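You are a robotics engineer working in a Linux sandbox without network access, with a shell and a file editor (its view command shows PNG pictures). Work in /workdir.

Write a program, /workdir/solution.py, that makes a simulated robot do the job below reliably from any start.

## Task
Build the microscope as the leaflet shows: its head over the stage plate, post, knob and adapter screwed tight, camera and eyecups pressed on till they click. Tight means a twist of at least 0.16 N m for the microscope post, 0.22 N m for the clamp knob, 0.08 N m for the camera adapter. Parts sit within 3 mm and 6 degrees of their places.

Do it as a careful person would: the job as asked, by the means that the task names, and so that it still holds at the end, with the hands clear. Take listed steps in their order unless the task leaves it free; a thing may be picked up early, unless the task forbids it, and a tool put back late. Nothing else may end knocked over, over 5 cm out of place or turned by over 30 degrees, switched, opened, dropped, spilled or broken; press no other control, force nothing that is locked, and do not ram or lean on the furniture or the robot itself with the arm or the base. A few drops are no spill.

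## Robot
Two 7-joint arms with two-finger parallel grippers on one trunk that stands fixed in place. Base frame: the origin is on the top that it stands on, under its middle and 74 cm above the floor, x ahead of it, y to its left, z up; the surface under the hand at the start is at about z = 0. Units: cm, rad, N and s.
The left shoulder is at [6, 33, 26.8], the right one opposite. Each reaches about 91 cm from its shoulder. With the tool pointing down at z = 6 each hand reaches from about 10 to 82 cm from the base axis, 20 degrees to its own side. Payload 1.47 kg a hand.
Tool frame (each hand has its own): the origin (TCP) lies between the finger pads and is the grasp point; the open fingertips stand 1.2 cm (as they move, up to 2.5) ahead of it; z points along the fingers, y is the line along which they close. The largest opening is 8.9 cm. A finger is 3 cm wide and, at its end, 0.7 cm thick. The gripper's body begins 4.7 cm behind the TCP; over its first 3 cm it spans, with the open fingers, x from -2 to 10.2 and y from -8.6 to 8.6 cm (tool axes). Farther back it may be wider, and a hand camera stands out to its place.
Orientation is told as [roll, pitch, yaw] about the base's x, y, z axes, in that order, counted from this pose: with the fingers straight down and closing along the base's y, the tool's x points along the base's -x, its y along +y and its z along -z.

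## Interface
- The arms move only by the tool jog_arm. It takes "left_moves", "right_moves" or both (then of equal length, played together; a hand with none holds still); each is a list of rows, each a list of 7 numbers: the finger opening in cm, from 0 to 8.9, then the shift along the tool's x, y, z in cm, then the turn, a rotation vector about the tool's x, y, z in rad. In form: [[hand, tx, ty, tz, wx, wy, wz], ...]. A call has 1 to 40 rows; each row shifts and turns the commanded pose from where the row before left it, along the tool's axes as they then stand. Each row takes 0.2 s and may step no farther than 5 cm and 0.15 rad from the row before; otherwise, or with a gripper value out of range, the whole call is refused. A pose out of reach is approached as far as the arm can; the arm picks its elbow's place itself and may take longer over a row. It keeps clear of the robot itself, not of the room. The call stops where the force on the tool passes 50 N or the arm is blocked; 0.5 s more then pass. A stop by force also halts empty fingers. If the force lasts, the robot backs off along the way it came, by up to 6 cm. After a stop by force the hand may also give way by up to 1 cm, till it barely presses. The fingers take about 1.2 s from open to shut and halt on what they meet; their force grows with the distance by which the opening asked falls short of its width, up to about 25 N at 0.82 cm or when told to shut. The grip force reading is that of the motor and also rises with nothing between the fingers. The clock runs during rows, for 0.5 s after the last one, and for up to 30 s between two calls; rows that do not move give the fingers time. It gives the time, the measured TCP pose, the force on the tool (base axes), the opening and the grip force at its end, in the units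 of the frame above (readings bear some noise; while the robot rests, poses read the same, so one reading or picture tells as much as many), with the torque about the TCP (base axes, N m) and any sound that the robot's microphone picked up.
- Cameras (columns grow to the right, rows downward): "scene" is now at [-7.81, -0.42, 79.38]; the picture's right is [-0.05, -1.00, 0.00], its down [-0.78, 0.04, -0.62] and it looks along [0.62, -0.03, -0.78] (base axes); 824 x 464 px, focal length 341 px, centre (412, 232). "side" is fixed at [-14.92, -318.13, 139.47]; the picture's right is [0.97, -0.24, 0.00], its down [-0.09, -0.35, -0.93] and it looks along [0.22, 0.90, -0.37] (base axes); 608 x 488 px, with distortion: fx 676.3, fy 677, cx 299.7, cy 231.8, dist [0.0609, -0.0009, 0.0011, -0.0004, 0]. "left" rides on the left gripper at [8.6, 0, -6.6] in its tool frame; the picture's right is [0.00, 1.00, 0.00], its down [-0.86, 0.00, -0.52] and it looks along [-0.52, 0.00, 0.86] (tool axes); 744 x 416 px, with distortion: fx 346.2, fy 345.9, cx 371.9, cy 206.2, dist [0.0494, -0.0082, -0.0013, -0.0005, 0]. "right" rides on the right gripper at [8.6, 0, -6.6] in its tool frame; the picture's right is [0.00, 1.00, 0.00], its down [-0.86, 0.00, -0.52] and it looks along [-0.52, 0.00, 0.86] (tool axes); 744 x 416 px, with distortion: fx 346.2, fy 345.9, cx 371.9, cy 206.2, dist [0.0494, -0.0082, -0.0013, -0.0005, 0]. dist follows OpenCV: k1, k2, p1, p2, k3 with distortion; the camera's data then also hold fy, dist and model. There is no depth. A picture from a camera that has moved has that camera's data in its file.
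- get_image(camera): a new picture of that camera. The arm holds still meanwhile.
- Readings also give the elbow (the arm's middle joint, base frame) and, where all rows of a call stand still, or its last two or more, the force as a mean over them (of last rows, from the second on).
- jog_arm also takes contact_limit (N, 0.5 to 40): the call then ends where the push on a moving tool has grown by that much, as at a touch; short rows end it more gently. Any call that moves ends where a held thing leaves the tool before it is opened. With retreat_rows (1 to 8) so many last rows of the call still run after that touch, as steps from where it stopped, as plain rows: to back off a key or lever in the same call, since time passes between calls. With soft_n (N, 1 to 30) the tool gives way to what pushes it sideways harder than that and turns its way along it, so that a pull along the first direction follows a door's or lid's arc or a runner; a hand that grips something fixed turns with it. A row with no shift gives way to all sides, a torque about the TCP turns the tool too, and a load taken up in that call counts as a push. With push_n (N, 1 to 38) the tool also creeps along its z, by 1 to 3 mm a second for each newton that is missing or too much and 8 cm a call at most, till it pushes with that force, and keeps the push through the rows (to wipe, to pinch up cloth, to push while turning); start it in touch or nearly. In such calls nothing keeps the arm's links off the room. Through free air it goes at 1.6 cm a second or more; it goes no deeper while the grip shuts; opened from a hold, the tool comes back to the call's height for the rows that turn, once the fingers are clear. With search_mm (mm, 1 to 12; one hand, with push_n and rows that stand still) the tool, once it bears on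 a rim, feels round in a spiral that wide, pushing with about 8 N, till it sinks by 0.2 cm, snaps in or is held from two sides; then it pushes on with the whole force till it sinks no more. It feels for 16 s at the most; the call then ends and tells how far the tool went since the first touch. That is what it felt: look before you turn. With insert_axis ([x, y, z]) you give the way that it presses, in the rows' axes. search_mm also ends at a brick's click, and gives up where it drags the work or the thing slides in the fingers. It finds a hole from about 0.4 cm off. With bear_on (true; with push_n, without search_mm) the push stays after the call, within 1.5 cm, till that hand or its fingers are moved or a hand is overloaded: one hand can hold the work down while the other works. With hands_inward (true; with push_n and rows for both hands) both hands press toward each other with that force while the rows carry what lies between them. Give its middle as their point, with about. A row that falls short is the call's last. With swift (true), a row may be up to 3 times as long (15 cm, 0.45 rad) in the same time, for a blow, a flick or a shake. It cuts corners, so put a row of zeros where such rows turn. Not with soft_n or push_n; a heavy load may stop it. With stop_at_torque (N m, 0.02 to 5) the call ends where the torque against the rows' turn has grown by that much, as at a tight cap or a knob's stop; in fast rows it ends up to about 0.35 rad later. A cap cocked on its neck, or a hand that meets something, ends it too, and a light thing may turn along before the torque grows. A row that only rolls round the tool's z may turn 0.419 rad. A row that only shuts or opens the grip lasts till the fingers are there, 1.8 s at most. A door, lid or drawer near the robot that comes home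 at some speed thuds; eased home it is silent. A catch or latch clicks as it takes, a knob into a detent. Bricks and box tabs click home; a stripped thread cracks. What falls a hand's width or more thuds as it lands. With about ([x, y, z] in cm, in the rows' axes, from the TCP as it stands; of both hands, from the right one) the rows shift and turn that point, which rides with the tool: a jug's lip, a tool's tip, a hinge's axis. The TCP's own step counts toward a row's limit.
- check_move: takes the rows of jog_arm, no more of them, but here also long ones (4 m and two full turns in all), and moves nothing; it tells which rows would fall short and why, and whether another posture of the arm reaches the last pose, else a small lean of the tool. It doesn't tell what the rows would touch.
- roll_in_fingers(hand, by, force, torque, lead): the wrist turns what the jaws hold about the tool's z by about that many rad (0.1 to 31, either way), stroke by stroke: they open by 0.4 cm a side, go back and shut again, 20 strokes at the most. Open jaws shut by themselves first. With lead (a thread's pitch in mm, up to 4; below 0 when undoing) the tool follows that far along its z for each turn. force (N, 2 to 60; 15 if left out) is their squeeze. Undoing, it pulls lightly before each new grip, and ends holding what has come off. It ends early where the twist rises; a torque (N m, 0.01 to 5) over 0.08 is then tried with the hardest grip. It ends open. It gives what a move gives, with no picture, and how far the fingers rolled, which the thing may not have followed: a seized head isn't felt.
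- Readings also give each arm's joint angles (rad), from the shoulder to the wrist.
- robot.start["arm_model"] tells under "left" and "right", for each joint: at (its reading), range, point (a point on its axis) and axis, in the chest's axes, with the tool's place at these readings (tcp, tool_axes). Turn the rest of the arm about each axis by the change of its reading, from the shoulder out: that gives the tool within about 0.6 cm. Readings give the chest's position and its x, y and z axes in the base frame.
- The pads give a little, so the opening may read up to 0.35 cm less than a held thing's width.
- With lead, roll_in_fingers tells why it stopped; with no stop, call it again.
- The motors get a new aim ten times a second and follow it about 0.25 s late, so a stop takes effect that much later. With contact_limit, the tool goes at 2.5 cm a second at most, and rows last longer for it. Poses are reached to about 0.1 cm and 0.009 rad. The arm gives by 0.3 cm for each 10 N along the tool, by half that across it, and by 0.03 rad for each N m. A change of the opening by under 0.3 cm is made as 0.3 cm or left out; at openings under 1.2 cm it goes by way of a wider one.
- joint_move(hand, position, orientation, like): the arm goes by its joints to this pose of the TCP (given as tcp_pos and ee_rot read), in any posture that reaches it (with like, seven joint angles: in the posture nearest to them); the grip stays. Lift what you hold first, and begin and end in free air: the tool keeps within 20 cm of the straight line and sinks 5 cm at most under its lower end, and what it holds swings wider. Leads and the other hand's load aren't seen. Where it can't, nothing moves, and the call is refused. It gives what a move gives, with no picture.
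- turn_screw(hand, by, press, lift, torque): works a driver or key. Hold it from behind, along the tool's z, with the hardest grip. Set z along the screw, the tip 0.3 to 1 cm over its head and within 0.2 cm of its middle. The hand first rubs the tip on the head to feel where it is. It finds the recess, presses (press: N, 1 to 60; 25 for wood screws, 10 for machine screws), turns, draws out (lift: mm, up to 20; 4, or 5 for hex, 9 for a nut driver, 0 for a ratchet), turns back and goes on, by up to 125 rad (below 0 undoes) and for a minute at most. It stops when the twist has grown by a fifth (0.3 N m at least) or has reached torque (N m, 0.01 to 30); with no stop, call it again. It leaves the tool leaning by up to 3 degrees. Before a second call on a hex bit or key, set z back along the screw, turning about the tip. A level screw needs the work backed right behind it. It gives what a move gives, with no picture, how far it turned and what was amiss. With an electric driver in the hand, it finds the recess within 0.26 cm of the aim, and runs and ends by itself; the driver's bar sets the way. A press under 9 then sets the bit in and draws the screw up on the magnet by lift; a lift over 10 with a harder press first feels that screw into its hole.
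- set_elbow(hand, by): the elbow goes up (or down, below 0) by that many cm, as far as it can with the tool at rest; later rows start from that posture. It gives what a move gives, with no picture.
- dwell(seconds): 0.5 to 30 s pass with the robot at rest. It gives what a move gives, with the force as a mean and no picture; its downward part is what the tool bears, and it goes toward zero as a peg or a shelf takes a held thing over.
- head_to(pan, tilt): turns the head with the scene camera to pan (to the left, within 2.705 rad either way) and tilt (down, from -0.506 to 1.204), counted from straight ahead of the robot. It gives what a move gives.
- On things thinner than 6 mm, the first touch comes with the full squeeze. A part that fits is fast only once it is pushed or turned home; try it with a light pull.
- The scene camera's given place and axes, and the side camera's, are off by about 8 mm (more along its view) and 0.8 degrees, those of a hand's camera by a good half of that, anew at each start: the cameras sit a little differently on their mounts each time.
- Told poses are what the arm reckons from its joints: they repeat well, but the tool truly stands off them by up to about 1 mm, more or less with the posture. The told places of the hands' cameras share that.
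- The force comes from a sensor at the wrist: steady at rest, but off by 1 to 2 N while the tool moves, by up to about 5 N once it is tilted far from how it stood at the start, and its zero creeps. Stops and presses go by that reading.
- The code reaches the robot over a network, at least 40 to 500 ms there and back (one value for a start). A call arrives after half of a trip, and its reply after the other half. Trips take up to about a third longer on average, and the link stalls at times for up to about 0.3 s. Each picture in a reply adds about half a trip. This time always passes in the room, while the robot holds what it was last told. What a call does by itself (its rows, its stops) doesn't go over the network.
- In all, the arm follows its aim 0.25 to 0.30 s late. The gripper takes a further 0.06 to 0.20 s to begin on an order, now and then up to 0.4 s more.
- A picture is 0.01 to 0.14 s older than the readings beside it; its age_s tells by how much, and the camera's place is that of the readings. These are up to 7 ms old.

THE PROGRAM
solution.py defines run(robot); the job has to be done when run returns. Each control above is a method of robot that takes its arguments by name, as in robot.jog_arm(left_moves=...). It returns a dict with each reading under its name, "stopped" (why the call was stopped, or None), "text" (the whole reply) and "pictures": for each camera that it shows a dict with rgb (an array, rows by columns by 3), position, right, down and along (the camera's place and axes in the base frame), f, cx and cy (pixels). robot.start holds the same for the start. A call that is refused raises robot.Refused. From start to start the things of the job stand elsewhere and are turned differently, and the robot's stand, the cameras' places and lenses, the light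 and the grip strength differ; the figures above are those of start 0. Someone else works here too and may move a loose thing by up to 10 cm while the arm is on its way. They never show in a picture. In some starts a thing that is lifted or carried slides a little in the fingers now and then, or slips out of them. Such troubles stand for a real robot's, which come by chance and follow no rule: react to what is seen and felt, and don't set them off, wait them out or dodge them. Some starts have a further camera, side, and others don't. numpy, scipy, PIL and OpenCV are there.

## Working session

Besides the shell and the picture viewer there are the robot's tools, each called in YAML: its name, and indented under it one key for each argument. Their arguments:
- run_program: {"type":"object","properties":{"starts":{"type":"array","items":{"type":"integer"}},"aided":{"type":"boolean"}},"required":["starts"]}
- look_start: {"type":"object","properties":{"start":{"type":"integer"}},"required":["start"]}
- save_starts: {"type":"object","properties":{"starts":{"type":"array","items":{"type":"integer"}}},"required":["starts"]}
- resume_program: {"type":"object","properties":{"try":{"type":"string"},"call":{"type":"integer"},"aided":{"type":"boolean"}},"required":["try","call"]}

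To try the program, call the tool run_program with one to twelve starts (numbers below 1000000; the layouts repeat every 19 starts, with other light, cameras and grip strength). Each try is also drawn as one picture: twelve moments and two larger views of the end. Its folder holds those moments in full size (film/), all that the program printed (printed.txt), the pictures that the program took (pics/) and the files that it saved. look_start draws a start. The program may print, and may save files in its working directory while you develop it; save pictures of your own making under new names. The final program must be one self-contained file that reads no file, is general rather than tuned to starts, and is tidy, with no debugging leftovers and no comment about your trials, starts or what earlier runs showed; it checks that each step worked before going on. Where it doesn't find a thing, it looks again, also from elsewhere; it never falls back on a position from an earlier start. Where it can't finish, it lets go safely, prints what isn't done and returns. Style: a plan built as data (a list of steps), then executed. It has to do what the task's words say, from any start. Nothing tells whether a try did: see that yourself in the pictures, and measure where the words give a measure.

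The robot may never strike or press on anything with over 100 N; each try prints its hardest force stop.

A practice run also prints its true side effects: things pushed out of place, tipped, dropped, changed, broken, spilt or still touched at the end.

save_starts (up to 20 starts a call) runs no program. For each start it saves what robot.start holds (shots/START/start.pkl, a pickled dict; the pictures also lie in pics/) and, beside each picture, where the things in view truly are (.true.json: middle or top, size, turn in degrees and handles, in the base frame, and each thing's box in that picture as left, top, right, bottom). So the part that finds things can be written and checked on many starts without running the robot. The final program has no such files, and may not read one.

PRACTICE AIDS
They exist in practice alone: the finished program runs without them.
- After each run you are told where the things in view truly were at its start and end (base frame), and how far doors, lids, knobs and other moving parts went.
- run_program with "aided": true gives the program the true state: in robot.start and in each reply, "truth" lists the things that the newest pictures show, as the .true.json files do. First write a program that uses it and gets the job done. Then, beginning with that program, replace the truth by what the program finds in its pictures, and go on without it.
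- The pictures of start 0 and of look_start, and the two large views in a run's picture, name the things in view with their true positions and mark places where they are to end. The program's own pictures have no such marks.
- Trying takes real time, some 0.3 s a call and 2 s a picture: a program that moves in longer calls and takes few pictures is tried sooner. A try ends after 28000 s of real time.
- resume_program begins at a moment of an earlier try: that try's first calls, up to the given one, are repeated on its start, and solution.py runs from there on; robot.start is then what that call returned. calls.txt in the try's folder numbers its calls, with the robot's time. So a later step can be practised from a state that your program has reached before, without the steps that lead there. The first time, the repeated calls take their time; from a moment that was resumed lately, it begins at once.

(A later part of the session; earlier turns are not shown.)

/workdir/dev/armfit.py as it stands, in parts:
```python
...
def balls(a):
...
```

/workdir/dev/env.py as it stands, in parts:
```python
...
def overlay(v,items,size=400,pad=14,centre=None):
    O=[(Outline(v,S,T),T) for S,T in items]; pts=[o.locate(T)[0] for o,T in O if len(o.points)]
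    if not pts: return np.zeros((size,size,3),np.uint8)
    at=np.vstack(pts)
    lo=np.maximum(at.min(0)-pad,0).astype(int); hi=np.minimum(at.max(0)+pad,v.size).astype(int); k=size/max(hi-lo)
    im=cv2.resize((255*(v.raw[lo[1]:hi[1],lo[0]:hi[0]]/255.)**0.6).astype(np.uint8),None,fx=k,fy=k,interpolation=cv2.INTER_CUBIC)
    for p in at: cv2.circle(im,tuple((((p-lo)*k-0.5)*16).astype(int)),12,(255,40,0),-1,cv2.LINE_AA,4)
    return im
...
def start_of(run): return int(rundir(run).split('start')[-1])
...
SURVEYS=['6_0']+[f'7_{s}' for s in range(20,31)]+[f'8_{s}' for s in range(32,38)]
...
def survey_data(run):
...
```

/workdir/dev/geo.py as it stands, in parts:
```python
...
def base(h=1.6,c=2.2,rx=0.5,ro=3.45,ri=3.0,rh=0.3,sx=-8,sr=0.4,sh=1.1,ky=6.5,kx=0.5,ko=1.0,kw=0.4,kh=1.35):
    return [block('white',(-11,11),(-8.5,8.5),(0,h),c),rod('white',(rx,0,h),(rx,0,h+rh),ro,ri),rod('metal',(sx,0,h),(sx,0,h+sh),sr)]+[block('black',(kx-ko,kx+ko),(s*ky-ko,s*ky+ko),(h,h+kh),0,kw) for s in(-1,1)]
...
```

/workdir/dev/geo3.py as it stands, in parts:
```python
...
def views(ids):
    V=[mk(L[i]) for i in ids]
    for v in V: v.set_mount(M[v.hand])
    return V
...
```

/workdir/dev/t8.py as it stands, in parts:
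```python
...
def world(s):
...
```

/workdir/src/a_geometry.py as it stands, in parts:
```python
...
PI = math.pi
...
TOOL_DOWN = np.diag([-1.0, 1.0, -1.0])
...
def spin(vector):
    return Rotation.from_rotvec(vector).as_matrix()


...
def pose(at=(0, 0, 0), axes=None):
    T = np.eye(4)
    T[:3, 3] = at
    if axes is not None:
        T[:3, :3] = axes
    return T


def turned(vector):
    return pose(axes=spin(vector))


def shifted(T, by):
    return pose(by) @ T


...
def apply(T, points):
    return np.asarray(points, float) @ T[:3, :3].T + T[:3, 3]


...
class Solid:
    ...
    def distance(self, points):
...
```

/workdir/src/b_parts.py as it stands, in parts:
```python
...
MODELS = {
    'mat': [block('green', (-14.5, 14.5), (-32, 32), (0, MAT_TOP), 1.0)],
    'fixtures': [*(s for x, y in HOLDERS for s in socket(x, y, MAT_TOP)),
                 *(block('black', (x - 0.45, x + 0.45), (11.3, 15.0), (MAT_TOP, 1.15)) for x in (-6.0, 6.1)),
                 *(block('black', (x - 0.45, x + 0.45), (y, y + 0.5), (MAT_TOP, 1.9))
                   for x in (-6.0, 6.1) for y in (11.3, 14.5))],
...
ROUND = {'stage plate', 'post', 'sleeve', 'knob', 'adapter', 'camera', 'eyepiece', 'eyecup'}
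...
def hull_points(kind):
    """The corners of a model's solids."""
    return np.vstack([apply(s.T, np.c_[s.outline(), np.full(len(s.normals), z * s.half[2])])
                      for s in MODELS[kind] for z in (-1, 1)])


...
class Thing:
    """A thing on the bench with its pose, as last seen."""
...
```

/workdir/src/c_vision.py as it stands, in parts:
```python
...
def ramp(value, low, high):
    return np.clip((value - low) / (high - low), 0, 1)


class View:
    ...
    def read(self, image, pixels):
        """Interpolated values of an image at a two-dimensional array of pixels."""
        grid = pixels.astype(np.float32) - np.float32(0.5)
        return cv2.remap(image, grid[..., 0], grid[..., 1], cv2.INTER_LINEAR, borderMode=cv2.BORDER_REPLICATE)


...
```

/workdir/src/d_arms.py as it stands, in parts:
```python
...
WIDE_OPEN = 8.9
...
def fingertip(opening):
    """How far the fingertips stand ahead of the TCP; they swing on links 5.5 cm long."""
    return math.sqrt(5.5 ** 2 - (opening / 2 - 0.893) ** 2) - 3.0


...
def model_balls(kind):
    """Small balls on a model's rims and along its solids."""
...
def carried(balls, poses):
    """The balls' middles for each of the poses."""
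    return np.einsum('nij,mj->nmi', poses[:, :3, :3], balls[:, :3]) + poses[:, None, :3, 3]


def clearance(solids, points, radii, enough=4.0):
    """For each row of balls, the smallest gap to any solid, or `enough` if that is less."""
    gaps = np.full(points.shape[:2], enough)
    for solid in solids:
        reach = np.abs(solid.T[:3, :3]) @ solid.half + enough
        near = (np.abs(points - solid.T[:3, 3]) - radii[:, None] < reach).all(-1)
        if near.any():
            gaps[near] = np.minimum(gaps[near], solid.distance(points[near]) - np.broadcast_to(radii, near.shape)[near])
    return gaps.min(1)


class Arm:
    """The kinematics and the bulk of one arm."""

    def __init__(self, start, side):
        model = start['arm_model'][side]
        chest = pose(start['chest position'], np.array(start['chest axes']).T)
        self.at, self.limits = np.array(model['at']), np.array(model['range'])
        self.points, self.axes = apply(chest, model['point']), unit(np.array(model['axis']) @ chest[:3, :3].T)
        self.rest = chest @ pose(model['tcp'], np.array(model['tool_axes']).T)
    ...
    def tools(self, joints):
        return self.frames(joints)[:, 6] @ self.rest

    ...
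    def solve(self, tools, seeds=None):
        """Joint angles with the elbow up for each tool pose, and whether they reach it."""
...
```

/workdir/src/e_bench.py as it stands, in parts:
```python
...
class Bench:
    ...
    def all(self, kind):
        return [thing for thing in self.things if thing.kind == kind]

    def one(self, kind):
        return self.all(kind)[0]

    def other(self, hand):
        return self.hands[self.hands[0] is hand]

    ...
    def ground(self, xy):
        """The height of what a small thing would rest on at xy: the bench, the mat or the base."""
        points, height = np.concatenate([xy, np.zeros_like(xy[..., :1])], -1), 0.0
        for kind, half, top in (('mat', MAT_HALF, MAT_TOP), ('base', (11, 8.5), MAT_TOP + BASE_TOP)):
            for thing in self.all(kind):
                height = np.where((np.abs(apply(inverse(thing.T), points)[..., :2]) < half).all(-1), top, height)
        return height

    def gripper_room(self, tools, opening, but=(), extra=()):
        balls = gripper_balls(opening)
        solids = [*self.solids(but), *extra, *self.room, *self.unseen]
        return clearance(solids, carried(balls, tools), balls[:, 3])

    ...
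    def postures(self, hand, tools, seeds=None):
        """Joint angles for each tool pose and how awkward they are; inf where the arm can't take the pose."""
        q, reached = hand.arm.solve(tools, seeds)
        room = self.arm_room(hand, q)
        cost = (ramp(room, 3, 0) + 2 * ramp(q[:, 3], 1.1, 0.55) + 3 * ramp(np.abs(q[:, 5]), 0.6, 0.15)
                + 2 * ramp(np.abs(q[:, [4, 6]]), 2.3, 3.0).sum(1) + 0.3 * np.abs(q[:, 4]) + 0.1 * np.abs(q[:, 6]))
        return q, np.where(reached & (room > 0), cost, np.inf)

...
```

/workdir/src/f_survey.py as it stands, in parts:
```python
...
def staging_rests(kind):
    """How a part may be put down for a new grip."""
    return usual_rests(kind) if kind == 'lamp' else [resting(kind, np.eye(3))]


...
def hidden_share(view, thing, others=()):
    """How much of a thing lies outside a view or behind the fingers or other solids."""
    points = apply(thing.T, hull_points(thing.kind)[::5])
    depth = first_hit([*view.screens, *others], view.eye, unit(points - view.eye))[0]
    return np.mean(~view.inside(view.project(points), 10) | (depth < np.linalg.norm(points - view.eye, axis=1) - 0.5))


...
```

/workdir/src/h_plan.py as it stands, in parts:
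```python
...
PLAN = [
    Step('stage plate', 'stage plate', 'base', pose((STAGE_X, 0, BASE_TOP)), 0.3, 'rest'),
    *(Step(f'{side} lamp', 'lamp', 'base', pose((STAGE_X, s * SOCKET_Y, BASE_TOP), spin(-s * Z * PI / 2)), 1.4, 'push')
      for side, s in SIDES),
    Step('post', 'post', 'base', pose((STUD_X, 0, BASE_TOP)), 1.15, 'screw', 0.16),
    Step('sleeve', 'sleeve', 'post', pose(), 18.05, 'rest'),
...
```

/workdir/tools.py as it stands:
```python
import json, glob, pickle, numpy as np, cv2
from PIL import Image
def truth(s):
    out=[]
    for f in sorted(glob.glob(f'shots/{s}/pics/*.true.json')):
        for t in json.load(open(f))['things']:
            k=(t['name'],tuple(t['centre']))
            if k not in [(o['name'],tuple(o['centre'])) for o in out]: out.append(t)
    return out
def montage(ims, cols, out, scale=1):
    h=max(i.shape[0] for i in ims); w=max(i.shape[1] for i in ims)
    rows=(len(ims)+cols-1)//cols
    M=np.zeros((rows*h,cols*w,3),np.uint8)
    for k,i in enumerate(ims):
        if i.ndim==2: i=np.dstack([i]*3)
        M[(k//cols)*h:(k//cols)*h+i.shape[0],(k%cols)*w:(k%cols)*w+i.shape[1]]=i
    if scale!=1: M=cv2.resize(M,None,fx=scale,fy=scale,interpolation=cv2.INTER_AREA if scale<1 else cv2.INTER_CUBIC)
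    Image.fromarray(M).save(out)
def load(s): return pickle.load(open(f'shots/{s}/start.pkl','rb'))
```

```bash
cd /workdir && python3 - <<'E'
p='src/d_arms.py'; s=open(p).read()
old=s[s.index('def clearance('):s.index('class Arm:')]
new='''def clearance(solids, points, radii, enough=3.0):
    """For each row of balls, the smallest gap to any solid, or `enough` if that is less."""
    gaps = np.full(len(points), enough)
    low, high = (points - radii[:, None]).min(1), (points + radii[:, None]).max(1)
    for solid in solids:
        middle, reach = solid.T[:3, 3], np.abs(solid.T[:3, :3]) @ solid.half
        rows = np.maximum(low - middle - reach, middle - reach - high).max(1) < np.maximum(gaps, 0)
        if rows.any():
            gaps[rows] = np.minimum(gaps[rows], (solid.distance(points[rows]) - radii).min(1))
    return gaps


'''
s=s.replace(old,new)
s=s.replace("""    return np.einsum('nij,mj->nmi', poses[:, :3, :3], balls[:, :3]) + poses[:, None, :3, 3]""","""    return balls[:, :3] @ poses[:, :3, :3].transpose(0, 2, 1) + poses[:, None, :3, 3]""")
open(p,'w').write(s)
E
cat > src/g_grips.py <<'E'

# ---------------------------------------------------------------- grips

SPREADS = (1.4, 0.8)
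APPROACH = 7.0
LIFT = 5.0
REGRIP_COST = 2.5


@dataclass(frozen=True, eq=False)
class Grip:
    """The tool's pose in a part's frame, the part's width there, and how little the grip is liked."""
    T: np.ndarray
    width: float
    cost: float

    @property
    def axial(self):
        return self.T[2, 2] < -0.999


def pinch(width, lean, corner, x, z, cost=0.0, frame=np.eye(4)):
    """The two grips, camera ahead and behind, whose fingers lean from the z axis of a frame in the part by `lean`.

    They close along the frame's y. The point of the fingertips' edge that is `corner` off its middle (above 0: the
    upper side) lies at x and z.
    """
    T = frame @ pose((x, 0, z), spin(Y * lean) @ TOOL_DOWN) @ pose((-corner, 0, -fingertip(width)))
    return [Grip(T @ turned(Z * flip), width, cost) for flip in (0, PI)]


def round_grips(width, tip, low, leans, liked=0.0):
    """Grips on a round part from straight above, tips at height `tip`, and leaning, their low corner at `low`."""
    return [pinch(width, 0, 0, 0, tip, liked)[0],
            *(grip for lean in leans for grip in pinch(width, lean, -1.5, max(0.25, 1.4 - 1.7 * lean), low, 0.3 + lean))]


def lamp_grips():
    """Slanted grips on the foot, which can set a lamp in its socket, and others that only free it from a tight place."""
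    grips = []
    for side in (turned(Z * PI / 2), turned(-Z * PI / 2)):
        for lean, z in ((0.5, 2.5), (0.65, 2.8), (0.8, 3.1), (0.95, 3.3)):
            grips += pinch(1.17, lean, 1.5, -0.42, z, 1.5 * abs(lean - 0.8), side)
        for x, shallow in ((-0.42, 1.0), (-0.15, 2.0), (0.12, 4.0)):
            for lean, corner, z, cost in ((1.0, 1.5, 1.6, 1), (1.3, 1.5, 3.3, 0), (1.3, 1.5, 1.8, 1), (PI / 2, 0, 2.1, 0),
                                          (PI / 2, 0, 3.3, 0.5), (PI / 2, 0, 0.3, 1), (1.85, -1.5, 0.6, 0),
                                          (1.85, -1.5, 1.9, 0.5), (2.2, -1.5, 0.9, 0.5), (2.2, -1.5, 2.2, 1)):
                grips += pinch(1.17, lean, corner, x, z, shallow + cost, side)
        for lean, corner, z in ((1.2, 1.5, 7.0), (PI / 2, 0, 6.0), (1.95, -1.5, 5.0)):
            grips += pinch(3.35, lean, corner, -0.45, z, 4.0, pose(X * 1.42) @ side)
    return grips


def focus_arm_grips():
    """Across the focus knobs, from the collar to the block's front, across the block's top, and across the collar."""
    grips = pinch(3.8, 0, 0, 3.25, 5.05, 3.0)
    for lean in (0, -0.3, 0.3, -0.6, 0.6):
        sin, cos, cost = math.sin(lean), math.cos(lean), 2 * abs(lean)
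        grips += pinch(7.26, lean, 0, 3.25 - 1.5 * sin, 3.3 - 1.5 * cos, cost)
        grips += pinch(6.95, lean, 0, -1.3 * sin, 4.3 - 1.3 * cos, 1.0 + cost, pose(X * 1.5, spin(Z * PI / 2)))
    return grips + pinch(3.94, 0, 0, -0.3, 3.0, 3.0) + pinch(3.94, -0.5, 0, 0.1, 3.3, 3.0)


GRIPS = {
    'stage plate': [pinch(5.8, 0, 0, 0, 0.38)[0], *pinch(5.8, 0.2, -1.5, 1.2, 0.12, 2.0)],
    'lamp': lamp_grips(),
    'post': [pinch(2.49, 0, 0, 0, 13.6)[0],
             *(grip for lean in (0.75, 0.9, 1.05, 1.2) for deep, cost in ((1.4, 0), (1.05, 1.0))
               for grip in pinch(2.49, lean, 1.5, -deep, 10.5, cost + abs(lean - 0.9)))],
    'sleeve': [pinch(3.34, 0, 0, 0, 8.0, 1.0)[0],
               *(grip for lean in (0.65, 0.8, 1.0, 1.2)
                 for grip in pinch(3.34, lean, 0, -1.3 * math.sin(lean), 8.6 - 1.3 * math.cos(lean), lean))],
    'focus arm': focus_arm_grips(),
    'knob': round_grips(3.56, 0.4, 0.15, (0.25, 0.5, 0.8)),
    'head': [grip for lean in (0, -0.25, -0.5) for grip in pinch(5.8, lean, 0, -0.6, 5.4, 2 * abs(lean))],
    'adapter': round_grips(3.4, 0.6, 0.3, (0.25, 0.5, 0.8)),
    'camera': round_grips(3.94, 0.7, 0.4, (0.25, 0.5, 0.8)),
    'eyepiece': round_grips(3.08, 2.1, 2.0, (0.5, 0.65, 0.8, 0.95, 1.1), 1.0),
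    'eyecup': round_grips(3.44, 0.2, 0.15, (0.5, 0.65, 0.8, 0.95, 1.1), 1.0),
}


def alike(kind, T):
    """The poses in which a part looks the same as at T."""
    return np.array([T @ turned(Z * yaw) for yaw in (np.arange(24) * PI / 12 if kind in ROUND else [0.0])])


def backed(tools, distance):
    return tools @ pose((0, 0, -distance))


@dataclass
class Access:
    """For each of several tool poses: its cost, the opening to come and go with, and the postures short of it."""
    cost: np.ndarray
    opening: np.ndarray
    open_joints: np.ndarray
    shut_joints: np.ndarray


def access(bench, hands, tools, width, lead, but):
    """How each hand gets at tool poses: with open fingers along the tool, and with a part along the vector `lead`."""
    def least_room(poses, opening):
        return bench.gripper_room(np.concatenate(poses), opening, but).reshape(len(poses), -1).min(0)

    openings = np.minimum(width + np.array(SPREADS), WIDE_OPEN)
    index = np.flatnonzero(tools[:, 2, 2] < 0.1)
    index = index[least_room([tools[index]], width) > -0.06] if len(index) else index
    opening = np.zeros(len(tools))
    results = [Access(np.full(len(tools), np.inf), opening, *np.zeros((2, len(tools), 7))) for _ in hands]
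    if len(index):
        near = tools[index]
        opened = np.array([least_room([backed(near, d) for d in (0, 1, 2.2, 4, APPROACH)], o) for o in openings])
        shut = least_room([shifted(near, s * lead) for s in np.linspace(0, 1, 3 + int(np.linalg.norm(lead) / 2.5))], width)
        ends = np.minimum(least_room([backed(near, APPROACH)], openings[0]), least_room([shifted(near, lead)], width))
        squeeze = np.where(opened > 0.03, 1.5 * ramp(opened, 0.8, 0.03) + np.array([[0], [0.7]]), np.inf)
        tight = squeeze.min(0) + 2 * ramp(shut, 0.1, -0.06) + ramp(ends, 2, 0.7)
        opening[index] = openings[squeeze.argmin(0)]
        free = np.isfinite(tight) & (shut > -0.06) & (ends > 0.7)
        index, tight = index[free], tight[free]
    for hand, result in zip(hands, results) if len(index) else ():
        joints, cost = bench.postures(hand, tools[index])
        result.open_joints[index], open_cost = bench.postures(hand, backed(tools[index], APPROACH), joints)
        result.shut_joints[index], shut_cost = bench.postures(hand, shifted(tools[index], lead), joints)
        result.cost[index] = tight + np.max([cost, open_cost, shut_cost], 0)
    return results


def grip_costs(bench, kind, poses, lead, grips, but):
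    """The cost of holding a part at each of the poses, as an array over grips, hands and poses."""
    variants = np.concatenate([alike(kind, T) for T in poses])
    costs, widths = np.zeros((len(grips), 2, len(poses))), np.array([grip.width for grip in grips])
    for width in np.unique(widths):
        same = np.flatnonzero(widths == width)
        results = access(bench, bench.hands, np.concatenate([variants @ grips[i].T for i in same]), width, lead, but)
        for h, result in enumerate(results):
            costs[same, h] = result.cost.reshape(len(same), len(poses), -1).min(-1)
    return costs + np.array([grip.cost / 2 for grip in grips])[:, None, None]


def free_spots(bench, thing, count=4):
    """Level places with room around them where a part can be put down, the best first."""
    mat = bench.one('mat').T
    spots = apply(mat, [(x, y, 0) for x in np.arange(-12, 13, 2.0) for y in np.arange(-44, 45, 2.0)])[:, :2]
    reach = 2.0 if thing.kind in ROUND else np.linalg.norm(np.ptp(hull_points(thing.kind), axis=0)) / 2
    around = spots[:, None] + (reach + 1.0) * np.array([(1, 1), (1, -1), (-1, 1), (-1, -1)])
    spots = np.c_[spots, bench.ground(spots)][np.ptp(bench.ground(around), axis=1) == 0]
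    solids = bench.solids([thing, bench.one('mat'), bench.one('base')]) + bench.one('base').solids()[1:]
    room = clearance(solids, (spots + 1.5 * Z)[:, None], np.array([reach]), 7.0)
    worth = np.where(room > 1.5, room - 0.1 * np.abs(spots[:, 1]) - 0.1 * np.abs(spots[:, 0] - 48), -np.inf)
    while count and np.isfinite(worth).any():
        best, count = spots[worth.argmax()], count - 1
        worth[np.linalg.norm(spots - best, axis=1) < 7] = -np.inf
        yield best


def staging_poses(kind, spot):
    return [pose(spot) @ turned(Z * yaw) @ rest for rest in staging_rests(kind)
            for yaw in ([0.0] if kind in ROUND and abs(rest[2, 2]) > 0.9 else np.arange(12) * PI / 6)]


@dataclass
class Way:
    """The next leg of a part's way: the hand and grip that take it, and where it is put down (None: at its seat)."""
    cost: float
    thing: Thing
    hand: Hand = None
    grip: Grip = None
    stop: np.ndarray = None


def best_way(bench, thing, costs, stop=None):
    """The way of least cost, from an array over grips and hands."""
    grip, hand = np.unravel_index(costs.argmin(), costs.shape)
    return Way(costs.min(), thing, bench.hands[hand], GRIPS[thing.kind][grip], stop)


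def taking_costs(bench, thing, but=()):
    return grip_costs(bench, thing.kind, [thing.T], LIFT * Z, GRIPS[thing.kind], [thing, *but])[..., 0]


def way_by_a_stop(bench, thing, leaving):
    """The best way over a free spot; `leaving` holds the cost of each grip and hand at the seat (None: no seat)."""
    grips, taking = GRIPS[thing.kind], taking_costs(bench, thing)
    way = Way(np.inf, thing)
    if not np.isfinite(taking).any():
        return way
    used = np.argsort(taking.min(1))[:8]
    if leaving is not None:
        used = np.union1d(used, np.flatnonzero(np.isfinite(leaving).any(1)))
    for spot in free_spots(bench, thing):
        poses = staging_poses(thing.kind, spot)
        there = np.full((*taking.shape, len(poses)), np.inf)
        there[used] = grip_costs(bench, thing.kind, poses, LIFT * Z, [grips[i] for i in used], [thing])
        onward = 0.0 if leaving is None else (there + leaving[..., None]).min((0, 1))
        total = taking[..., None] + there + onward + REGRIP_COST
        best = total.min((0, 1)).argmin()
        way = min(way, best_way(bench, thing, total[..., best], poses[best]), key=lambda way: way.cost)
        if way.cost < 12:
            break
    return way


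def way_to_seat(bench, things, goal, lead, axial):
    """The best way for one of the things to a seat; with `axial`, the last grip must lie along the part's axis."""
    kind = things[0].kind
    leaving = grip_costs(bench, kind, [goal], lead, GRIPS[kind], things)[..., 0]
    leaving[[axial and not grip.axial for grip in GRIPS[kind]]] = np.inf
    ways = [best_way(bench, thing, taking_costs(bench, thing) + leaving) for thing in things]
    if min(way.cost for way in ways) > 7:
        ways += [way_by_a_stop(bench, thing, leaving) for thing in things]
    return min(ways, key=lambda way: way.cost)


def way_to_make_room(bench, things):
    """The best way to move aside a loose part that keeps the fingers from all of the things."""
    ways = [Way(np.inf, things[0])]
    for thing in things:
        for other in bench.things:
            if other.kind in GRIPS and not other.built and other is not thing \
                    and np.linalg.norm(other.middle() - thing.middle()) < 17:
                gain = taking_costs(bench, thing, [other]).min()
                if np.isfinite(gain):
                    ways.append(way_by_a_stop(bench, other, None))
                    ways[-1].cost += gain
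    return min(ways, key=lambda way: way.cost)
E
cat > dev/t10.py <<'E'
from env import *
from t8 import world
import time
for s in map(int,sys.argv[1:]) if sys.argv[1:] else range(19):
    bench=world(s)
    if not bench: continue
    t0=time.time(); done={'base':bench.one('base')}; line=''
    for step in PLAN:
        goal=done[step.host].T@step.seat; lead=goal[:3,2]*(step.depth+1.5); line+=f' {step.kind[:4]}:'
        for k in range(4):
            things=[t for t in bench.all(step.kind) if not t.built]
            w=way_to_seat(bench,things,goal,lead,step.join=='screw')
            if not np.isfinite(w.cost):
                w=way_to_make_room(bench,things); line+=f'[{w.thing.kind}]'
            if not np.isfinite(w.cost): line+='FAIL'; break
            line+=f"{w.hand.side[0].upper()}{np.degrees(np.arccos(-w.grip.T[2,2])):.0f}/{w.cost:.0f}"
            if w.stop is None: break
            w.thing.T=w.stop; line+='>'
        th=w.thing if w.thing.kind==step.kind else things[0]
        th.T=goal; th.built=True; done[step.name]=th
    print(s,line,'%.0fs'%(time.time()-t0),flush=True)
E
export OMP_NUM_THREADS=1; (timeout 560 python3 dev/t10.py 0 1 2 3 4 5 6 7 8 9 > /tmp/a.txt 2>&1 &) ; timeout 560 python3 dev/t10.py 10 11 13 14 15 16 17 18; cat /tmp/a.txt
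```

```text
10  stag:R11/10>R0/3 lamp:[head]R0/6>[lamp]R54/9>[lamp]R54/9>[lamp]R54/9> lamp:R74/12>R46/4 post:R60/5>R0/0 slee:R37/1 focu:L0/0 knob:L0/1 head:R0/2 adap:L14/7>L0/0 came:L0/0 eyep:L46/2 eyep:L46/2 eyec:L54/2 eyec:L46/3 40s
11  stag:R0/2 lamp:[lamp]FAIL lamp:R54/5 post:R69/5>R0/1 slee:R37/1 focu:R0/2 knob:L0/1 head:R0/1 adap:L0/3 came:L0/0 eyep:L46/2 eyep:L46/2 eyec:L46/3 eyec:L46/3 14s
13  stag:L0/3 lamp:[head]R0/5>[focus arm]L17/6>[sleeve]R37/6>[lamp]FAIL lamp:R54/13>R29/7 post:R69/5>R0/0 slee:R37/1 focu:L17/1 knob:L0/2 head:R0/0 adap:L0/1 came:L0/0 eyep:R37/2 eyep:R37/2 eyec:R46/2 eyec:R46/3 33s
14  stag:L0/3 lamp:L74/11>L29/4 lamp:R106/11>R54/5 post:R69/5>L0/0 slee:R37/1 focu:L0/0 knob:L0/1 head:R0/0 adap:L0/0 came:L0/0 eyep:L46/2 eyep:L46/3 eyec:L46/3 eyec:R46/3 17s
15  stag:R11/10>R0/2 lamp:L29/4 lamp:L74/10>L46/3 post:R52/4>R0/0 slee:R37/1 focu:L0/1 knob:L0/3 head:R0/0 adap:L14/6>L0/0 came:L0/1 eyep:R37/2 eyep:L46/2 eyec:L46/3 eyec:R37/5 15s
16  stag:R0/2 lamp:[sleeve]R0/5>[sleeve]R0/5>[sleeve]R0/5>[sleeve]R0/5> lamp:R126/10>R46/3 post:R69/4>R0/0 slee:R37/1 focu:R0/1 knob:L0/1 head:R0/0 adap:L0/0 came:L0/1 eyep:R46/2 eyep:L46/2 eyec:L46/2 eyec:L54/3 58s
17  stag:R0/2 lamp:[sleeve]L37/5>[lamp]FAIL lamp:[lamp]FAIL post:R69/5>R0/0 slee:L37/1 focu:L0/0 knob:R0/1 head:R0/0 adap:L0/1 came:L0/0 eyep:R46/2 eyep:R37/2 eyec:R46/2 eyec:R46/3 20s
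18  stag:L0/3 lamp:[sleeve]L37/6>[eyecup]L29/6>[lamp]R90/8>[head]R0/4> lamp:R46/5 post:L69/5>R0/0 slee:L37/1 focu:L0/0 knob:L0/1 head:R0/1 adap:L0/1 came:L0/0 eyep:L46/2 eyep:R46/3 eyec:L54/2 eyec:L54/4 37s
0  stag:L0/3 lamp:R54/11>R29/6 lamp:R126/16>R37/6 post:L60/6>L0/0 slee:R37/1 focu:L0/0 knob:L0/1 head:R0/1 adap:R0/1 came:L0/1 eyep:R46/2 eyep:R37/2 eyec:L54/2 eyec:L54/3 18s
1  stag:L0/4 lamp:[head]R0/4>L74/9>L37/4 lamp:R74/8>R46/2 post:R69/4>L0/0 slee:L37/1 focu:L0/0 knob:L14/6>L0/1 head:R0/0 adap:L0/2 came:L0/1 eyep:L37/2 eyep:R46/2 eyec:L54/2 eyec:R54/3 27s
2  stag:L0/2 lamp:[sleeve]R37/6>[lamp]R90/11>[sleeve]R37/5>[sleeve]R37/5> lamp:R126/12>R46/3 post:R69/5>R0/0 slee:R37/1 focu:L0/1 knob:L0/2 head:R0/0 adap:L0/0 came:L0/1 eyep:L46/2 eyep:R46/2 eyec:L46/3 eyec:R46/3 33s
3  stag:R11/10>R0/2 lamp:R74/8>R46/2 lamp:R74/11>R46/3 post:R69/5>R0/0 slee:R37/1 focu:L0/1 knob:L0/0 head:L0/0 adap:L0/1 came:R14/2 eyep:L46/2 eyep:L46/2 eyec:L54/2 eyec:L63/3 18s
4  stag:L0/3 lamp:L74/10>L29/4 lamp:R106/10>R46/4 post:R69/4>R0/0 slee:R37/1 focu:L0/1 knob:L0/1 head:R0/0 adap:L0/1 came:L0/0 eyep:L46/2 eyep:L46/3 eyec:L46/2 eyec:R46/2 18s
5  stag:R0/1 lamp:[sleeve]L37/5>[focus arm]R17/5>[lamp]R54/7>[lamp]FAIL lamp:R46/4 post:R69/5>R0/0 slee:L37/1 focu:R0/0 knob:L0/2 head:R0/1 adap:R0/1 came:L14/1 eyep:R46/2 eyep:R37/2 eyec:R46/3 eyec:R46/2 34s
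6  stag:L0/4 lamp:L29/3 lamp:[sleeve]R0/5>R46/3 post:R69/4>R0/0 slee:R37/1 focu:L0/0 knob:L0/1 head:R0/0 adap:L0/0 came:L0/0 eyep:L46/2 eyep:R46/2 eyec:L46/2 eyec:L46/2 15s
7  stag:L0/3 lamp:L74/10>L29/4 lamp:R90/12>R46/3 post:R69/4>R0/0 slee:R37/1 focu:L0/1 knob:L0/1 head:R0/0 adap:L0/1 came:L0/0 eyep:R46/2 eyep:L46/3 eyec:L54/2 eyec:R46/3 17s
8  stag:L0/2 lamp:[sleeve]L37/6>[lamp]R74/8>[lamp]FAIL lamp:R46/6 post:L52/6>L0/0 slee:L37/1 focu:L0/0 knob:L0/2 head:R0/0 adap:R14/6>L0/0 came:L0/1 eyep:R46/2 eyep:R37/2 eyec:L54/3 eyec:R46/3 29s
9  stag:L11/9>L0/3 lamp:L106/12>L37/3 lamp:R57/14>R46/3 post:R69/6>R0/0 slee:R37/1 focu:L0/1 knob:L0/1 head:R0/0 adap:L0/0 came:R0/1 eyep:L46/2 eyep:L46/2 eyec:L37/3 eyec:L46/3 21s
```

```bash
cd /workdir && cat > dev/t9.py <<'E'
from env import *
from t8 import world
import time
b=world(11); base=b.one('base').T; grips=GRIPS['lamp']; th=b.all('lamp')
print([t.T[2,1] for t in th]); print(b.hands[0].arm.limits.T)
goal=base@PLAN[1].seat
for g in grips[:8]+grips[74:82]:
    tool=(goal@g.T)[None]
    print(np.round(tool[0,:3,2],2),np.round(tool[0,:3,0],2),b.gripper_room(tool,g.width,th),b.gripper_room(tool,g.width+1.4,th),[(h.arm.solve(tool),b.postures(h,tool)[1]) for h in b.hands])
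E
python3 dev/t9.py | sed 's/array//g'
```

```text
[np.float64(0.9019292119415303), np.float64(0.9945756726070699)]
[[-3.05 -2.02 -3.05 -0.05 -3.05 -1.66 -3.05]
 [ 3.05  2.06  3.05  3.16  3.05  3.11  3.05]]
[-0.48  0.   -0.88] [-0.88  0.    0.48] [0.34] [0.6] [((([[ 0.39,  0.82,  0.  ,  1.31,  0.18,  1.48, -2.81]]), ([ True])), ([1.8])), ((([[ 0.59,  1.47,  0.  ,  0.55,  0.29,  1.93, -2.5 ]]), ([False])), ([inf]))]
[-0.48  0.   -0.88] [ 0.88 -0.   -0.48] [0.34] [0.6] [((([[0.39, 0.82, 0.  , 1.32, 0.18, 1.48, 0.33]]), ([ True])), ([0.09])), ((([[0.59, 1.47, 0.  , 0.55, 0.29, 1.93, 0.64]]), ([False])), ([inf]))]
[-0.61  0.   -0.8 ] [-0.8   0.    0.61] [0.25] [0.64] [((([[ 0.37,  1.  ,  0.  ,  1.02,  0.22,  1.73, -2.81]]), ([ True])), ([2.08])), ((([[ 0.74,  0.32,  0.  ,  2.13,  2.63, -0.23,  1.15]]), ([False])), ([inf]))]
[-0.61  0.   -0.8 ] [ 0.8  -0.   -0.61] [0.25] [0.64] [((([[0.37, 1.  , 0.  , 1.02, 0.22, 1.73, 0.33]]), ([ True])), ([0.37])), ((([[ 0.73,  0.31,  0.  ,  2.15,  2.68, -0.21, -2.05]]), ([False])), ([inf]))]
[-0.72  0.   -0.7 ] [-0.7   0.    0.72] [0.17] [0.55] [((([[ 0.34,  1.35,  0.  ,  0.55,  0.28,  2.11, -2.75]]), ([False])), ([inf])), ((([[ 0.68,  0.23,  0.  ,  2.45,  0.32,  0.14, -2.75]]), ([False])), ([inf]))]
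[-0.72  0.   -0.7 ] [ 0.7  -0.   -0.72] [0.17] [0.55] [((([[0.34, 1.35, 0.  , 0.55, 0.28, 2.11, 0.39]]), ([False])), ([inf])), ((([[0.74, 0.24, 0.  , 2.46, 0.51, 0.07, 0.21]]), ([False])), ([inf]))]
[-0.81  0.   -0.58] [-0.58  0.    0.81] [0.07] [0.43] [((([[ 0.35,  1.07,  0.  ,  0.99, -2.94, -1.4 ,  0.19]]), ([False])), ([inf])), ((([[ 0.69,  0.26,  0.  ,  2.51,  0.16,  0.12, -2.76]]), ([False])), ([inf]))]
[-0.81  0.   -0.58] [ 0.58 -0.   -0.81] [0.07] [0.34] [((([[ 0.35,  1.04,  0.  ,  1.03, -2.94, -1.37, -2.96]]), ([False])), ([inf])), ((([[0.69, 0.26, 0.  , 2.51, 0.16, 0.11, 0.38]]), ([False])), ([inf]))]
[ 0.48 -0.   -0.88] [ 0.88 -0.    0.48] [0.34] [0.6] [((([[ 0.48,  0.26,  0.  ,  2.34, -1.22,  0.24,  1.64]]), ([ True])), ([2.95])), ((([[ 0.81,  0.52,  0.  ,  1.95, -0.87,  0.47,  1.56]]), ([ True])), ([1.26]))]
[ 0.48 -0.   -0.88] [-0.88  0.   -0.48] [0.34] [0.6] [((([[ 0.48,  0.26,  0.  ,  2.34, -1.22,  0.24, -1.5 ]]), ([ True])), ([2.94])), ((([[ 0.81,  0.52,  0.  ,  1.95, -0.87,  0.47, -1.58]]), ([ True])), ([1.26]))]
[ 0.61 -0.   -0.8 ] [ 0.8  -0.    0.61] [0.25] [0.64] [((([[ 0.52,  0.26,  0.  ,  2.34, -1.72,  0.31,  2.15]]), ([ True])), ([2.69])), ((([[ 0.84,  0.51,  0.  ,  1.97, -1.22,  0.5 ,  1.9 ]]), ([ True])), ([1.21]))]
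[ 0.61 -0.   -0.8 ] [-0.8   0.   -0.61] [0.25] [0.64] [((([[ 0.52,  0.26,  0.  ,  2.34, -1.72,  0.31, -1.  ]]), ([ True])), ([2.58])), ((([[ 0.84,  0.51,  0.  ,  1.97, -1.22,  0.5 , -1.24]]), ([ True])), ([1.15]))]
[ 0.72 -0.   -0.7 ] [ 0.7  -0.    0.72] [0.17] [0.55] [((([[ 0.59,  0.26,  0.  ,  2.37, -2.01,  0.45,  2.48]]), ([ True])), ([2.36])), ((([[ 0.88,  0.52,  0.  ,  1.99, -1.5 ,  0.59,  2.19]]), ([ True])), ([0.73]))]
[ 0.72 -0.   -0.7 ] [-0.7   0.   -0.72] [0.17] [0.55] [((([[ 0.59,  0.26,  0.  ,  2.37, -2.01,  0.45, -0.66]]), ([ True])), ([1.66])), ((([[ 0.88,  0.52,  0.  ,  1.99, -1.5 ,  0.59, -0.95]]), ([ True])), ([0.6]))]
[ 0.81 -0.   -0.58] [ 0.58 -0.    0.81] [0.07] [0.43] [((([[ 0.66,  0.28,  0.  ,  2.42, -2.17,  0.64,  2.69]]), ([ True])), ([2.56])), ((([[ 0.94,  0.55,  0.  ,  2.01, -1.69,  0.72,  2.41]]), ([ True])), ([1.56]))]
[ 0.81 -0.   -0.58] [-0.58  0.   -0.81] [0.07] [0.32] [((([[ 0.66,  0.28,  0.  ,  2.42, -2.17,  0.64, -0.45]]), ([ True])), ([1.2])), ((([[ 0.94,  0.55,  0.  ,  2.01, -1.69,  0.72, -0.74]]), ([ True])), ([1.09]))]
```

```bash
cd /workdir && python3 - <<'E'
p='src/g_grips.py'; s=open(p).read()
a=s.index('def free_spots('); b=s.index('@dataclass\nclass Way:')
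s=s[:a]+'''def free_poses(bench, thing, spot_count=18):
    """Poses on level ground, with room around them, at which a part can be put down; and how cramped each is."""
    kind, mat, base = thing.kind, bench.one('mat'), bench.one('base')
    solids = bench.solids([thing, mat, base]) + base.solids()[1:]
    spots = apply(mat.T, [(x, y, 0) for x in np.arange(-16.5, 13, 1.5) for y in np.arange(-45, 46, 1.5)])[:, :2]
    around = spots[:, None] + 2.9 * np.array([(1, 1), (1, -1), (-1, 1), (-1, -1)])
    spots = np.c_[spots, bench.ground(spots)][np.ptp(bench.ground(around), axis=1) == 0]
    room = clearance(solids, (spots + 0.3 * Z)[:, None], np.zeros(1), 9.0)
    worth, poses = np.where(room > 3, room - 0.08 * np.linalg.norm(spots[:, :2] - (50, 0), axis=1), -np.inf), []
    while spot_count and np.isfinite(worth).any():
        spot, spot_count = spots[worth.argmax()], spot_count - 1
        worth[np.linalg.norm(spots - spot, axis=1) < 6] = -np.inf
        poses += [pose(spot) @ turned(Z * yaw) @ rest for rest in staging_rests(kind)
                  for yaw in ([0.0] if kind in ROUND and abs(rest[2, 2]) > 0.9 else np.arange(12) * PI / 6)]
    poses, balls = np.reshape(poses, (-1, 4, 4)), model_balls(kind)
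    footprints = carried(balls, poses)[..., :2]
    heights = np.concatenate([bench.ground(footprints + 0.9 * np.array(d)) for d in ((1, 1), (-1, -1))], 1)
    room = clearance(solids, carried(balls, poses), balls[:, 3], 5.0)
    fits = (np.ptp(heights, axis=1) == 0) & (room > 0.9)
    return poses[fits], 2 * ramp(room[fits], 5, 0.9)


'''+s[b:]
a=s.index('def way_by_a_stop(');
s=s[:a]+'''def way_by_a_stop(bench, thing, leaving):
    """The best way over a free spot; `leaving` holds the cost of each grip and hand at the seat (None: no seat)."""
    taking = taking_costs(bench, thing)
    poses, onward = free_poses(bench, thing)
    poses, onward = (a[[(T[2, :3] @ thing.T[2, :3]) > -0.5 or thing.kind in ROUND for T in poses]] for a in (poses, onward))

    def costs_there(used):
        costs = np.full((*taking.shape, len(poses)), np.inf)
        grips = [GRIPS[thing.kind][i] for i in used]
        if grips and len(poses):
            costs[used] = grip_costs(bench, thing.kind, poses, LIFT * Z, grips, [thing])
        return costs

    if not np.isfinite(taking).any() or not len(poses):
        return Way(np.inf, thing)
    if leaving is not None:
        onward = onward + (costs_there(np.flatnonzero(np.isfinite(leaving).any(1))) + leaving[..., None]).min((0, 1))
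    best = np.argsort(onward)[:40]
    poses, onward = poses[best], onward[best]
    total = taking[..., None] + costs_there(np.argsort(taking.min(1))[:6]) + onward + REGRIP_COST
    best = total.min((0, 1)).argmin()
    return best_way(bench, thing, total[..., best], poses[best])


def way_to_make_room(bench, things):
    """The best way to move aside a loose part that hinders the fingers at the things; its cost is net of the gain."""
    hindered = min(20.0, *(taking_costs(bench, thing).min() for thing in things))
    ways = [Way(np.inf, things[0])]
    for thing in things if hindered > 5 else ():
        for other in bench.loose():
            if other is not thing and np.linalg.norm(other.middle() - thing.middle()) < 17:
                gain = hindered - taking_costs(bench, thing, [other]).min()
                if gain > 3:
                    ways.append(way_by_a_stop(bench, other, None))
                    ways[-1].cost -= gain + REGRIP_COST
    return min(ways, key=lambda way: way.cost)


def next_way(bench, things, goal, lead, axial):
    """The next leg in bringing one of the things to a seat; with `axial`, the last grip must lie along its axis."""
    kind = things[0].kind
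    leaving = grip_costs(bench, kind, [goal], lead, GRIPS[kind], things)[..., 0]
    leaving[[axial and not grip.axial for grip in GRIPS[kind]]] = np.inf
    ways = [best_way(bench, thing, taking_costs(bench, thing) + leaving) for thing in things]
    if min(way.cost for way in ways) > 7:
        clearing = way_to_make_room(bench, things)
        if clearing.cost < 0:
            return clearing
        ways += [way_by_a_stop(bench, thing, leaving) for thing in things]
    return min(ways, key=lambda way: way.cost)
'''
open(p,'w').write(s)
p='src/e_bench.py'; s=open(p).read()
s=s.replace('''    def other(self, hand):''','''    def loose(self, kind=None):
        return [thing for thing in self.things if thing.kind in GRIPS and not thing.built and kind in (None, thing.kind)]

    def other(self, hand):''')
open(p,'w').write(s)
p='dev/t10.py'; s=open(p).read()
s=s.replace("way_to_seat","next_way").replace("""            if not np.isfinite(w.cost):
                w=way_to_make_room(bench,things); line+=f'[{w.thing.kind}]'
""","""            if w.cost<0: line+=f'[{w.thing.kind}]'
""")
open(p,'w').write(s)
E
export OMP_NUM_THREADS=1; (timeout 560 python3 dev/t10.py 0 1 2 3 4 5 6 7 8 > /tmp/a.txt 2>&1 &) ; timeout 560 python3 dev/t10.py 9 10 11 13 14 15 16 17 18 | cut -c1-130; sleep 20; cut -c1-130 /tmp/a.txt; tail -1 /tmp/a.txt | rev | cut -c1-5 | rev
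```

```text
9  stag:L11/8>L0/2 lamp:L90/12>L37/3 lamp:[sleeve]R0/-2>R106/11>R46/3 post:R69/6>R0/1 slee:L37/1 focu:L0/1 knob:L0/1 head:R0/0 ada
10  stag:L11/8>L0/2 lamp:R90/11>L29/3 lamp:R46/4 post:R69/5>L0/0 slee:R37/1 focu:R0/1 knob:L0/1 head:R0/1 adap:L14/7>L0/0 came:L0/
11  stag:R0/2 lamp:FAIL lamp:R54/5 post:R60/5>L0/0 slee:R37/1 focu:R0/2 knob:L0/1 head:R0/1 adap:L0/3 came:L0/0 eyep:L46/2 eyep:L4
13  stag:L0/3 lamp:FAIL lamp:R90/9>L46/2 post:L52/5>L0/0 slee:R37/1 focu:L0/0 knob:L0/2 head:R0/0 adap:L0/1 came:L0/0 eyep:R37/2 e
14  stag:L0/3 lamp:L74/10>L29/3 lamp:R106/8>L46/2 post:R69/4>R0/0 slee:R37/1 focu:L0/0 knob:L0/1 head:R0/0 adap:L0/0 came:L0/0 eye
15  stag:R11/9>R0/2 lamp:L29/4 lamp:L90/10>R46/3 post:R52/4>R0/0 slee:R37/1 focu:L0/1 knob:L0/3 head:R0/0 adap:L14/6>L0/0 came:L0/
16  stag:R0/2 lamp:R106/11>L29/3 lamp:R126/9>L46/2 post:R69/4>R0/0 slee:R37/1 focu:R0/1 knob:L0/1 head:R0/0 adap:L0/0 came:L0/1 ey
17  stag:R0/2 lamp:FAIL lamp:FAIL post:L52/5>L0/0 slee:R37/1 focu:L0/0 knob:R0/1 head:R0/0 adap:L0/1 came:L0/0 eyep:R46/2 eyep:R37
18  stag:L0/3 lamp:FAIL lamp:R90/10>L37/2 post:L69/5>L0/0 slee:R37/1 focu:L0/1 knob:L0/1 head:R0/0 adap:L0/1 came:L0/0 eyep:L46/2 
0  stag:L0/3 lamp:R54/10>R29/5 lamp:R106/15>R37/5 post:R69/5>R0/0 slee:R37/1 focu:L0/0 knob:L0/1 head:R0/1 adap:R0/1 came:L0/1 eye
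1  stag:L0/4 lamp:L74/10>L29/3 lamp:R74/8>R46/2 post:R69/4>R0/0 slee:L37/1 focu:L0/1 knob:L14/6>L0/1 head:L0/0 adap:L0/2 came:L0/1
2  stag:L0/2 lamp:FAIL lamp:R126/13>R46/3 post:R69/4>R0/0 slee:R37/1 focu:L0/1 knob:L0/2 head:R0/0 adap:L0/0 came:L0/1 eyep:L46/2 
3  stag:R11/9>R0/2 lamp:R74/8>R46/2 lamp:R74/10>R46/3 post:R69/4>R0/0 slee:R37/1 focu:L0/1 knob:L0/0 head:L0/0 adap:L0/1 came:R14/
4  stag:L0/3 lamp:L54/9>L29/3 lamp:R106/9>L46/2 post:R69/4>R0/0 slee:R37/1 focu:L0/1 knob:L0/1 head:R0/0 adap:L0/1 came:L0/0 eyep:
5  stag:R0/1 lamp:FAIL lamp:R69/11>L46/3 post:R69/5>R0/0 slee:R37/1 focu:L0/0 knob:L0/2 head:R0/1 adap:R0/1 came:L14/1 eyep:R46/2 
6  stag:L0/4 lamp:L29/3 lamp:[sleeve]R37/-18>R46/3 post:R69/4>R0/0 slee:R37/1 focu:L0/0 knob:L0/1 head:R0/0 adap:L0/0 came:L0/0 ey
7  stag:L0/3 lamp:L74/9>L29/3 lamp:R90/11>R46/3 post:R69/4>R0/0 slee:R37/1 focu:L0/1 knob:L0/1 head:R0/0 adap:L0/1 came:L0/0 eyep:
8  stag:L0/2 lamp:FAIL lamp:R46/6 post:L52/5>L0/0 slee:R37/1 focu:L0/0 knob:L0/2 head:R0/0 adap:R14/6>L0/0 came:L0/1 eyep:R46/2 eybash: rev: command not found
bash: rev: command not found
```

```bash
cd /workdir && cat > dev/t9.py <<'E'
from env import *
from t8 import world
import time
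for s in (11,13,17,2):
    b=world(s); base=b.one('base').T; grips=GRIPS['lamp']; things=b.all('lamp')
    b.one('stage plate').T=base@PLAN[0].seat
    goal=base@PLAN[1].seat
    leaving=grip_costs(b,'lamp',[goal],Z*2.9,grips,things)[...,0]
    print(s,[t.T[2,1] for t in things],[(i,leaving[i]) for i in np.flatnonzero(np.isfinite(leaving).any(1)) if i<8])
    for th in things:
        tk=taking_costs(b,th); print(' taking',[(int(i),tk[i]) for i in np.argsort(tk.min(1))[:3]])
        poses,on=free_poses(b,th); keep=poses[:,2,1]*th.T[2,1]>0; poses=poses[keep]
        used=np.flatnonzero(np.isfinite(leaving).any(1))
        c=(grip_costs(b,'lamp',poses,5*Z,[grips[i] for i in used],[th])+leaving[used][...,None]).min((0,1))
        print(' ',len(poses),np.isfinite(c).sum(),sorted({tuple(np.round(apply(T,Thing('lamp',np.eye(4)).middle())[:2]).astype(int).tolist()) for T in poses[np.isfinite(c)]}))
E
python3 dev/t9.py | sed 's/array//g;s/np.float64//g;s/np.int64//g'
```

```text
11 [(0.9019292119415303), (0.9945756726070699)] [((0), ([2.76,  inf])), ((1), ([1.11,  inf]))]
 taking [(0, ([inf, inf])), (1, ([inf, inf])), (2, ([inf, inf]))]
  190 12 [(37, 44), (38, 38), (43, 44), (50, 47), (56, 45), (59, -3), (64, 45)]
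 taking [(0, ([inf, inf])), (1, ([inf, inf])), (2, ([inf, inf]))]
  190 12 [(37, 44), (38, 38), (43, 44), (50, 47), (56, 45), (59, -3), (64, 45)]
13 [(0.9990338858084524), (0.9986228991680081)] []
 taking [(16, ([ inf, 2.23])), (36, ([ inf, 2.61])), (22, ([ inf, 3.06]))]
  197 0 []
 taking [(13, ([ inf, 2.37])), (19, ([ inf, 2.48])), (25, ([ inf, 2.49]))]
  187 0 []
17 [(0.9978785341449604), (0.9993251100338219)] []
 taking [(16, ([inf, 1.1])), (36, ([ inf, 1.26])), (14, ([ inf, 1.42]))]
  199 0 []
 taking [(0, ([inf, inf])), (1, ([inf, inf])), (2, ([inf, inf]))]
  180 0 []
2 [(0.9893391418537325), (0.9351894278121639)] [((0), ([2.8, inf])), ((1), ([1.15,  inf]))]
 taking [(34, ([ inf, 2.36])), (40, ([ inf, 2.44])), (35, ([ inf, 2.51]))]
  200 25 [(37, 47), (46, 47), (52, 44), (53, 38), (58, 46), (59, 40), (64, 44)]
 taking [(64, ([ inf, 4.41])), (65, ([ inf, 4.44])), (60, ([ inf, 4.84]))]
  200 25 [(37, 47), (46, 47), (52, 44), (53, 38), (58, 46), (59, 40), (64, 44)]
```

```bash
cd /workdir && cat > dev/v5.py <<'E'
from env import *
from t8 import world
s=int(sys.argv[1]); kind=sys.argv[2]
run=[x for x in SURVEYS if start_of(x)%19==s][0]
b=world(s); hs,views,base,tr=survey_data(run); V=views['left']+views['right']; ims=[]
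things=b.all(kind)
for v in sorted(V,key=lambda v:np.linalg.norm(things[0].middle()-v.eye)*(1+4*hidden_share(v,things[0],[])))[:3]:
    ims.append(overlay(v,[(MODELS[kind],t.T) for t in things],500,30))
montage(ims,3,'pics/m1.png')
for t in things:
    print(t.T[:3],t.middle())
    for o in b.things:
        if o is not t and np.linalg.norm(o.middle()-t.middle())<25: print('  ',o.kind,np.round(taking_costs(b,t,[o]).min(),1),end='')
    print()
print([t for t in tr if 'spot' in t['name']])
E
python3 dev/v5.py 11 lamp
```

```text
[[ -0.86   0.4   -0.31  69.77]
 [ -0.27   0.16   0.95 -19.45]
 [  0.43   0.9   -0.03   0.84]] [ 67.52 -16.21   1.28]
   mat inf   base inf   fixtures inf   head inf   focus arm inf   sleeve inf   lamp inf
[[ -0.77   0.1   -0.64  69.73]
 [ -0.64  -0.01   0.77 -14.23]
 [  0.07   0.99   0.07   0.32]] [ 66.37 -12.14   0.69]
   mat 3.5   base inf   fixtures inf   focus arm inf   sleeve inf   adapter inf   lamp 2.4
[{'name': 'spot lamp', 'centre': [66.2, -12.0, 1.3], 'size': [3.8, 1.8, 7.6], 'yaw': -138.0, 'tilt': 85, 'foot_top_z': [-0.3, 2.8], 'box': [15, 259, 49, 296]}, {'name': 'spot lamp', 'centre': [67.5, -16.1, 1.4], 'size': [3.8, 1.8, 7.6], 'yaw': -159.0, 'tilt': 90, 'foot_top_z': [-0.3, 3.1], 'box': [-16, 271, 29, 298]}]
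```

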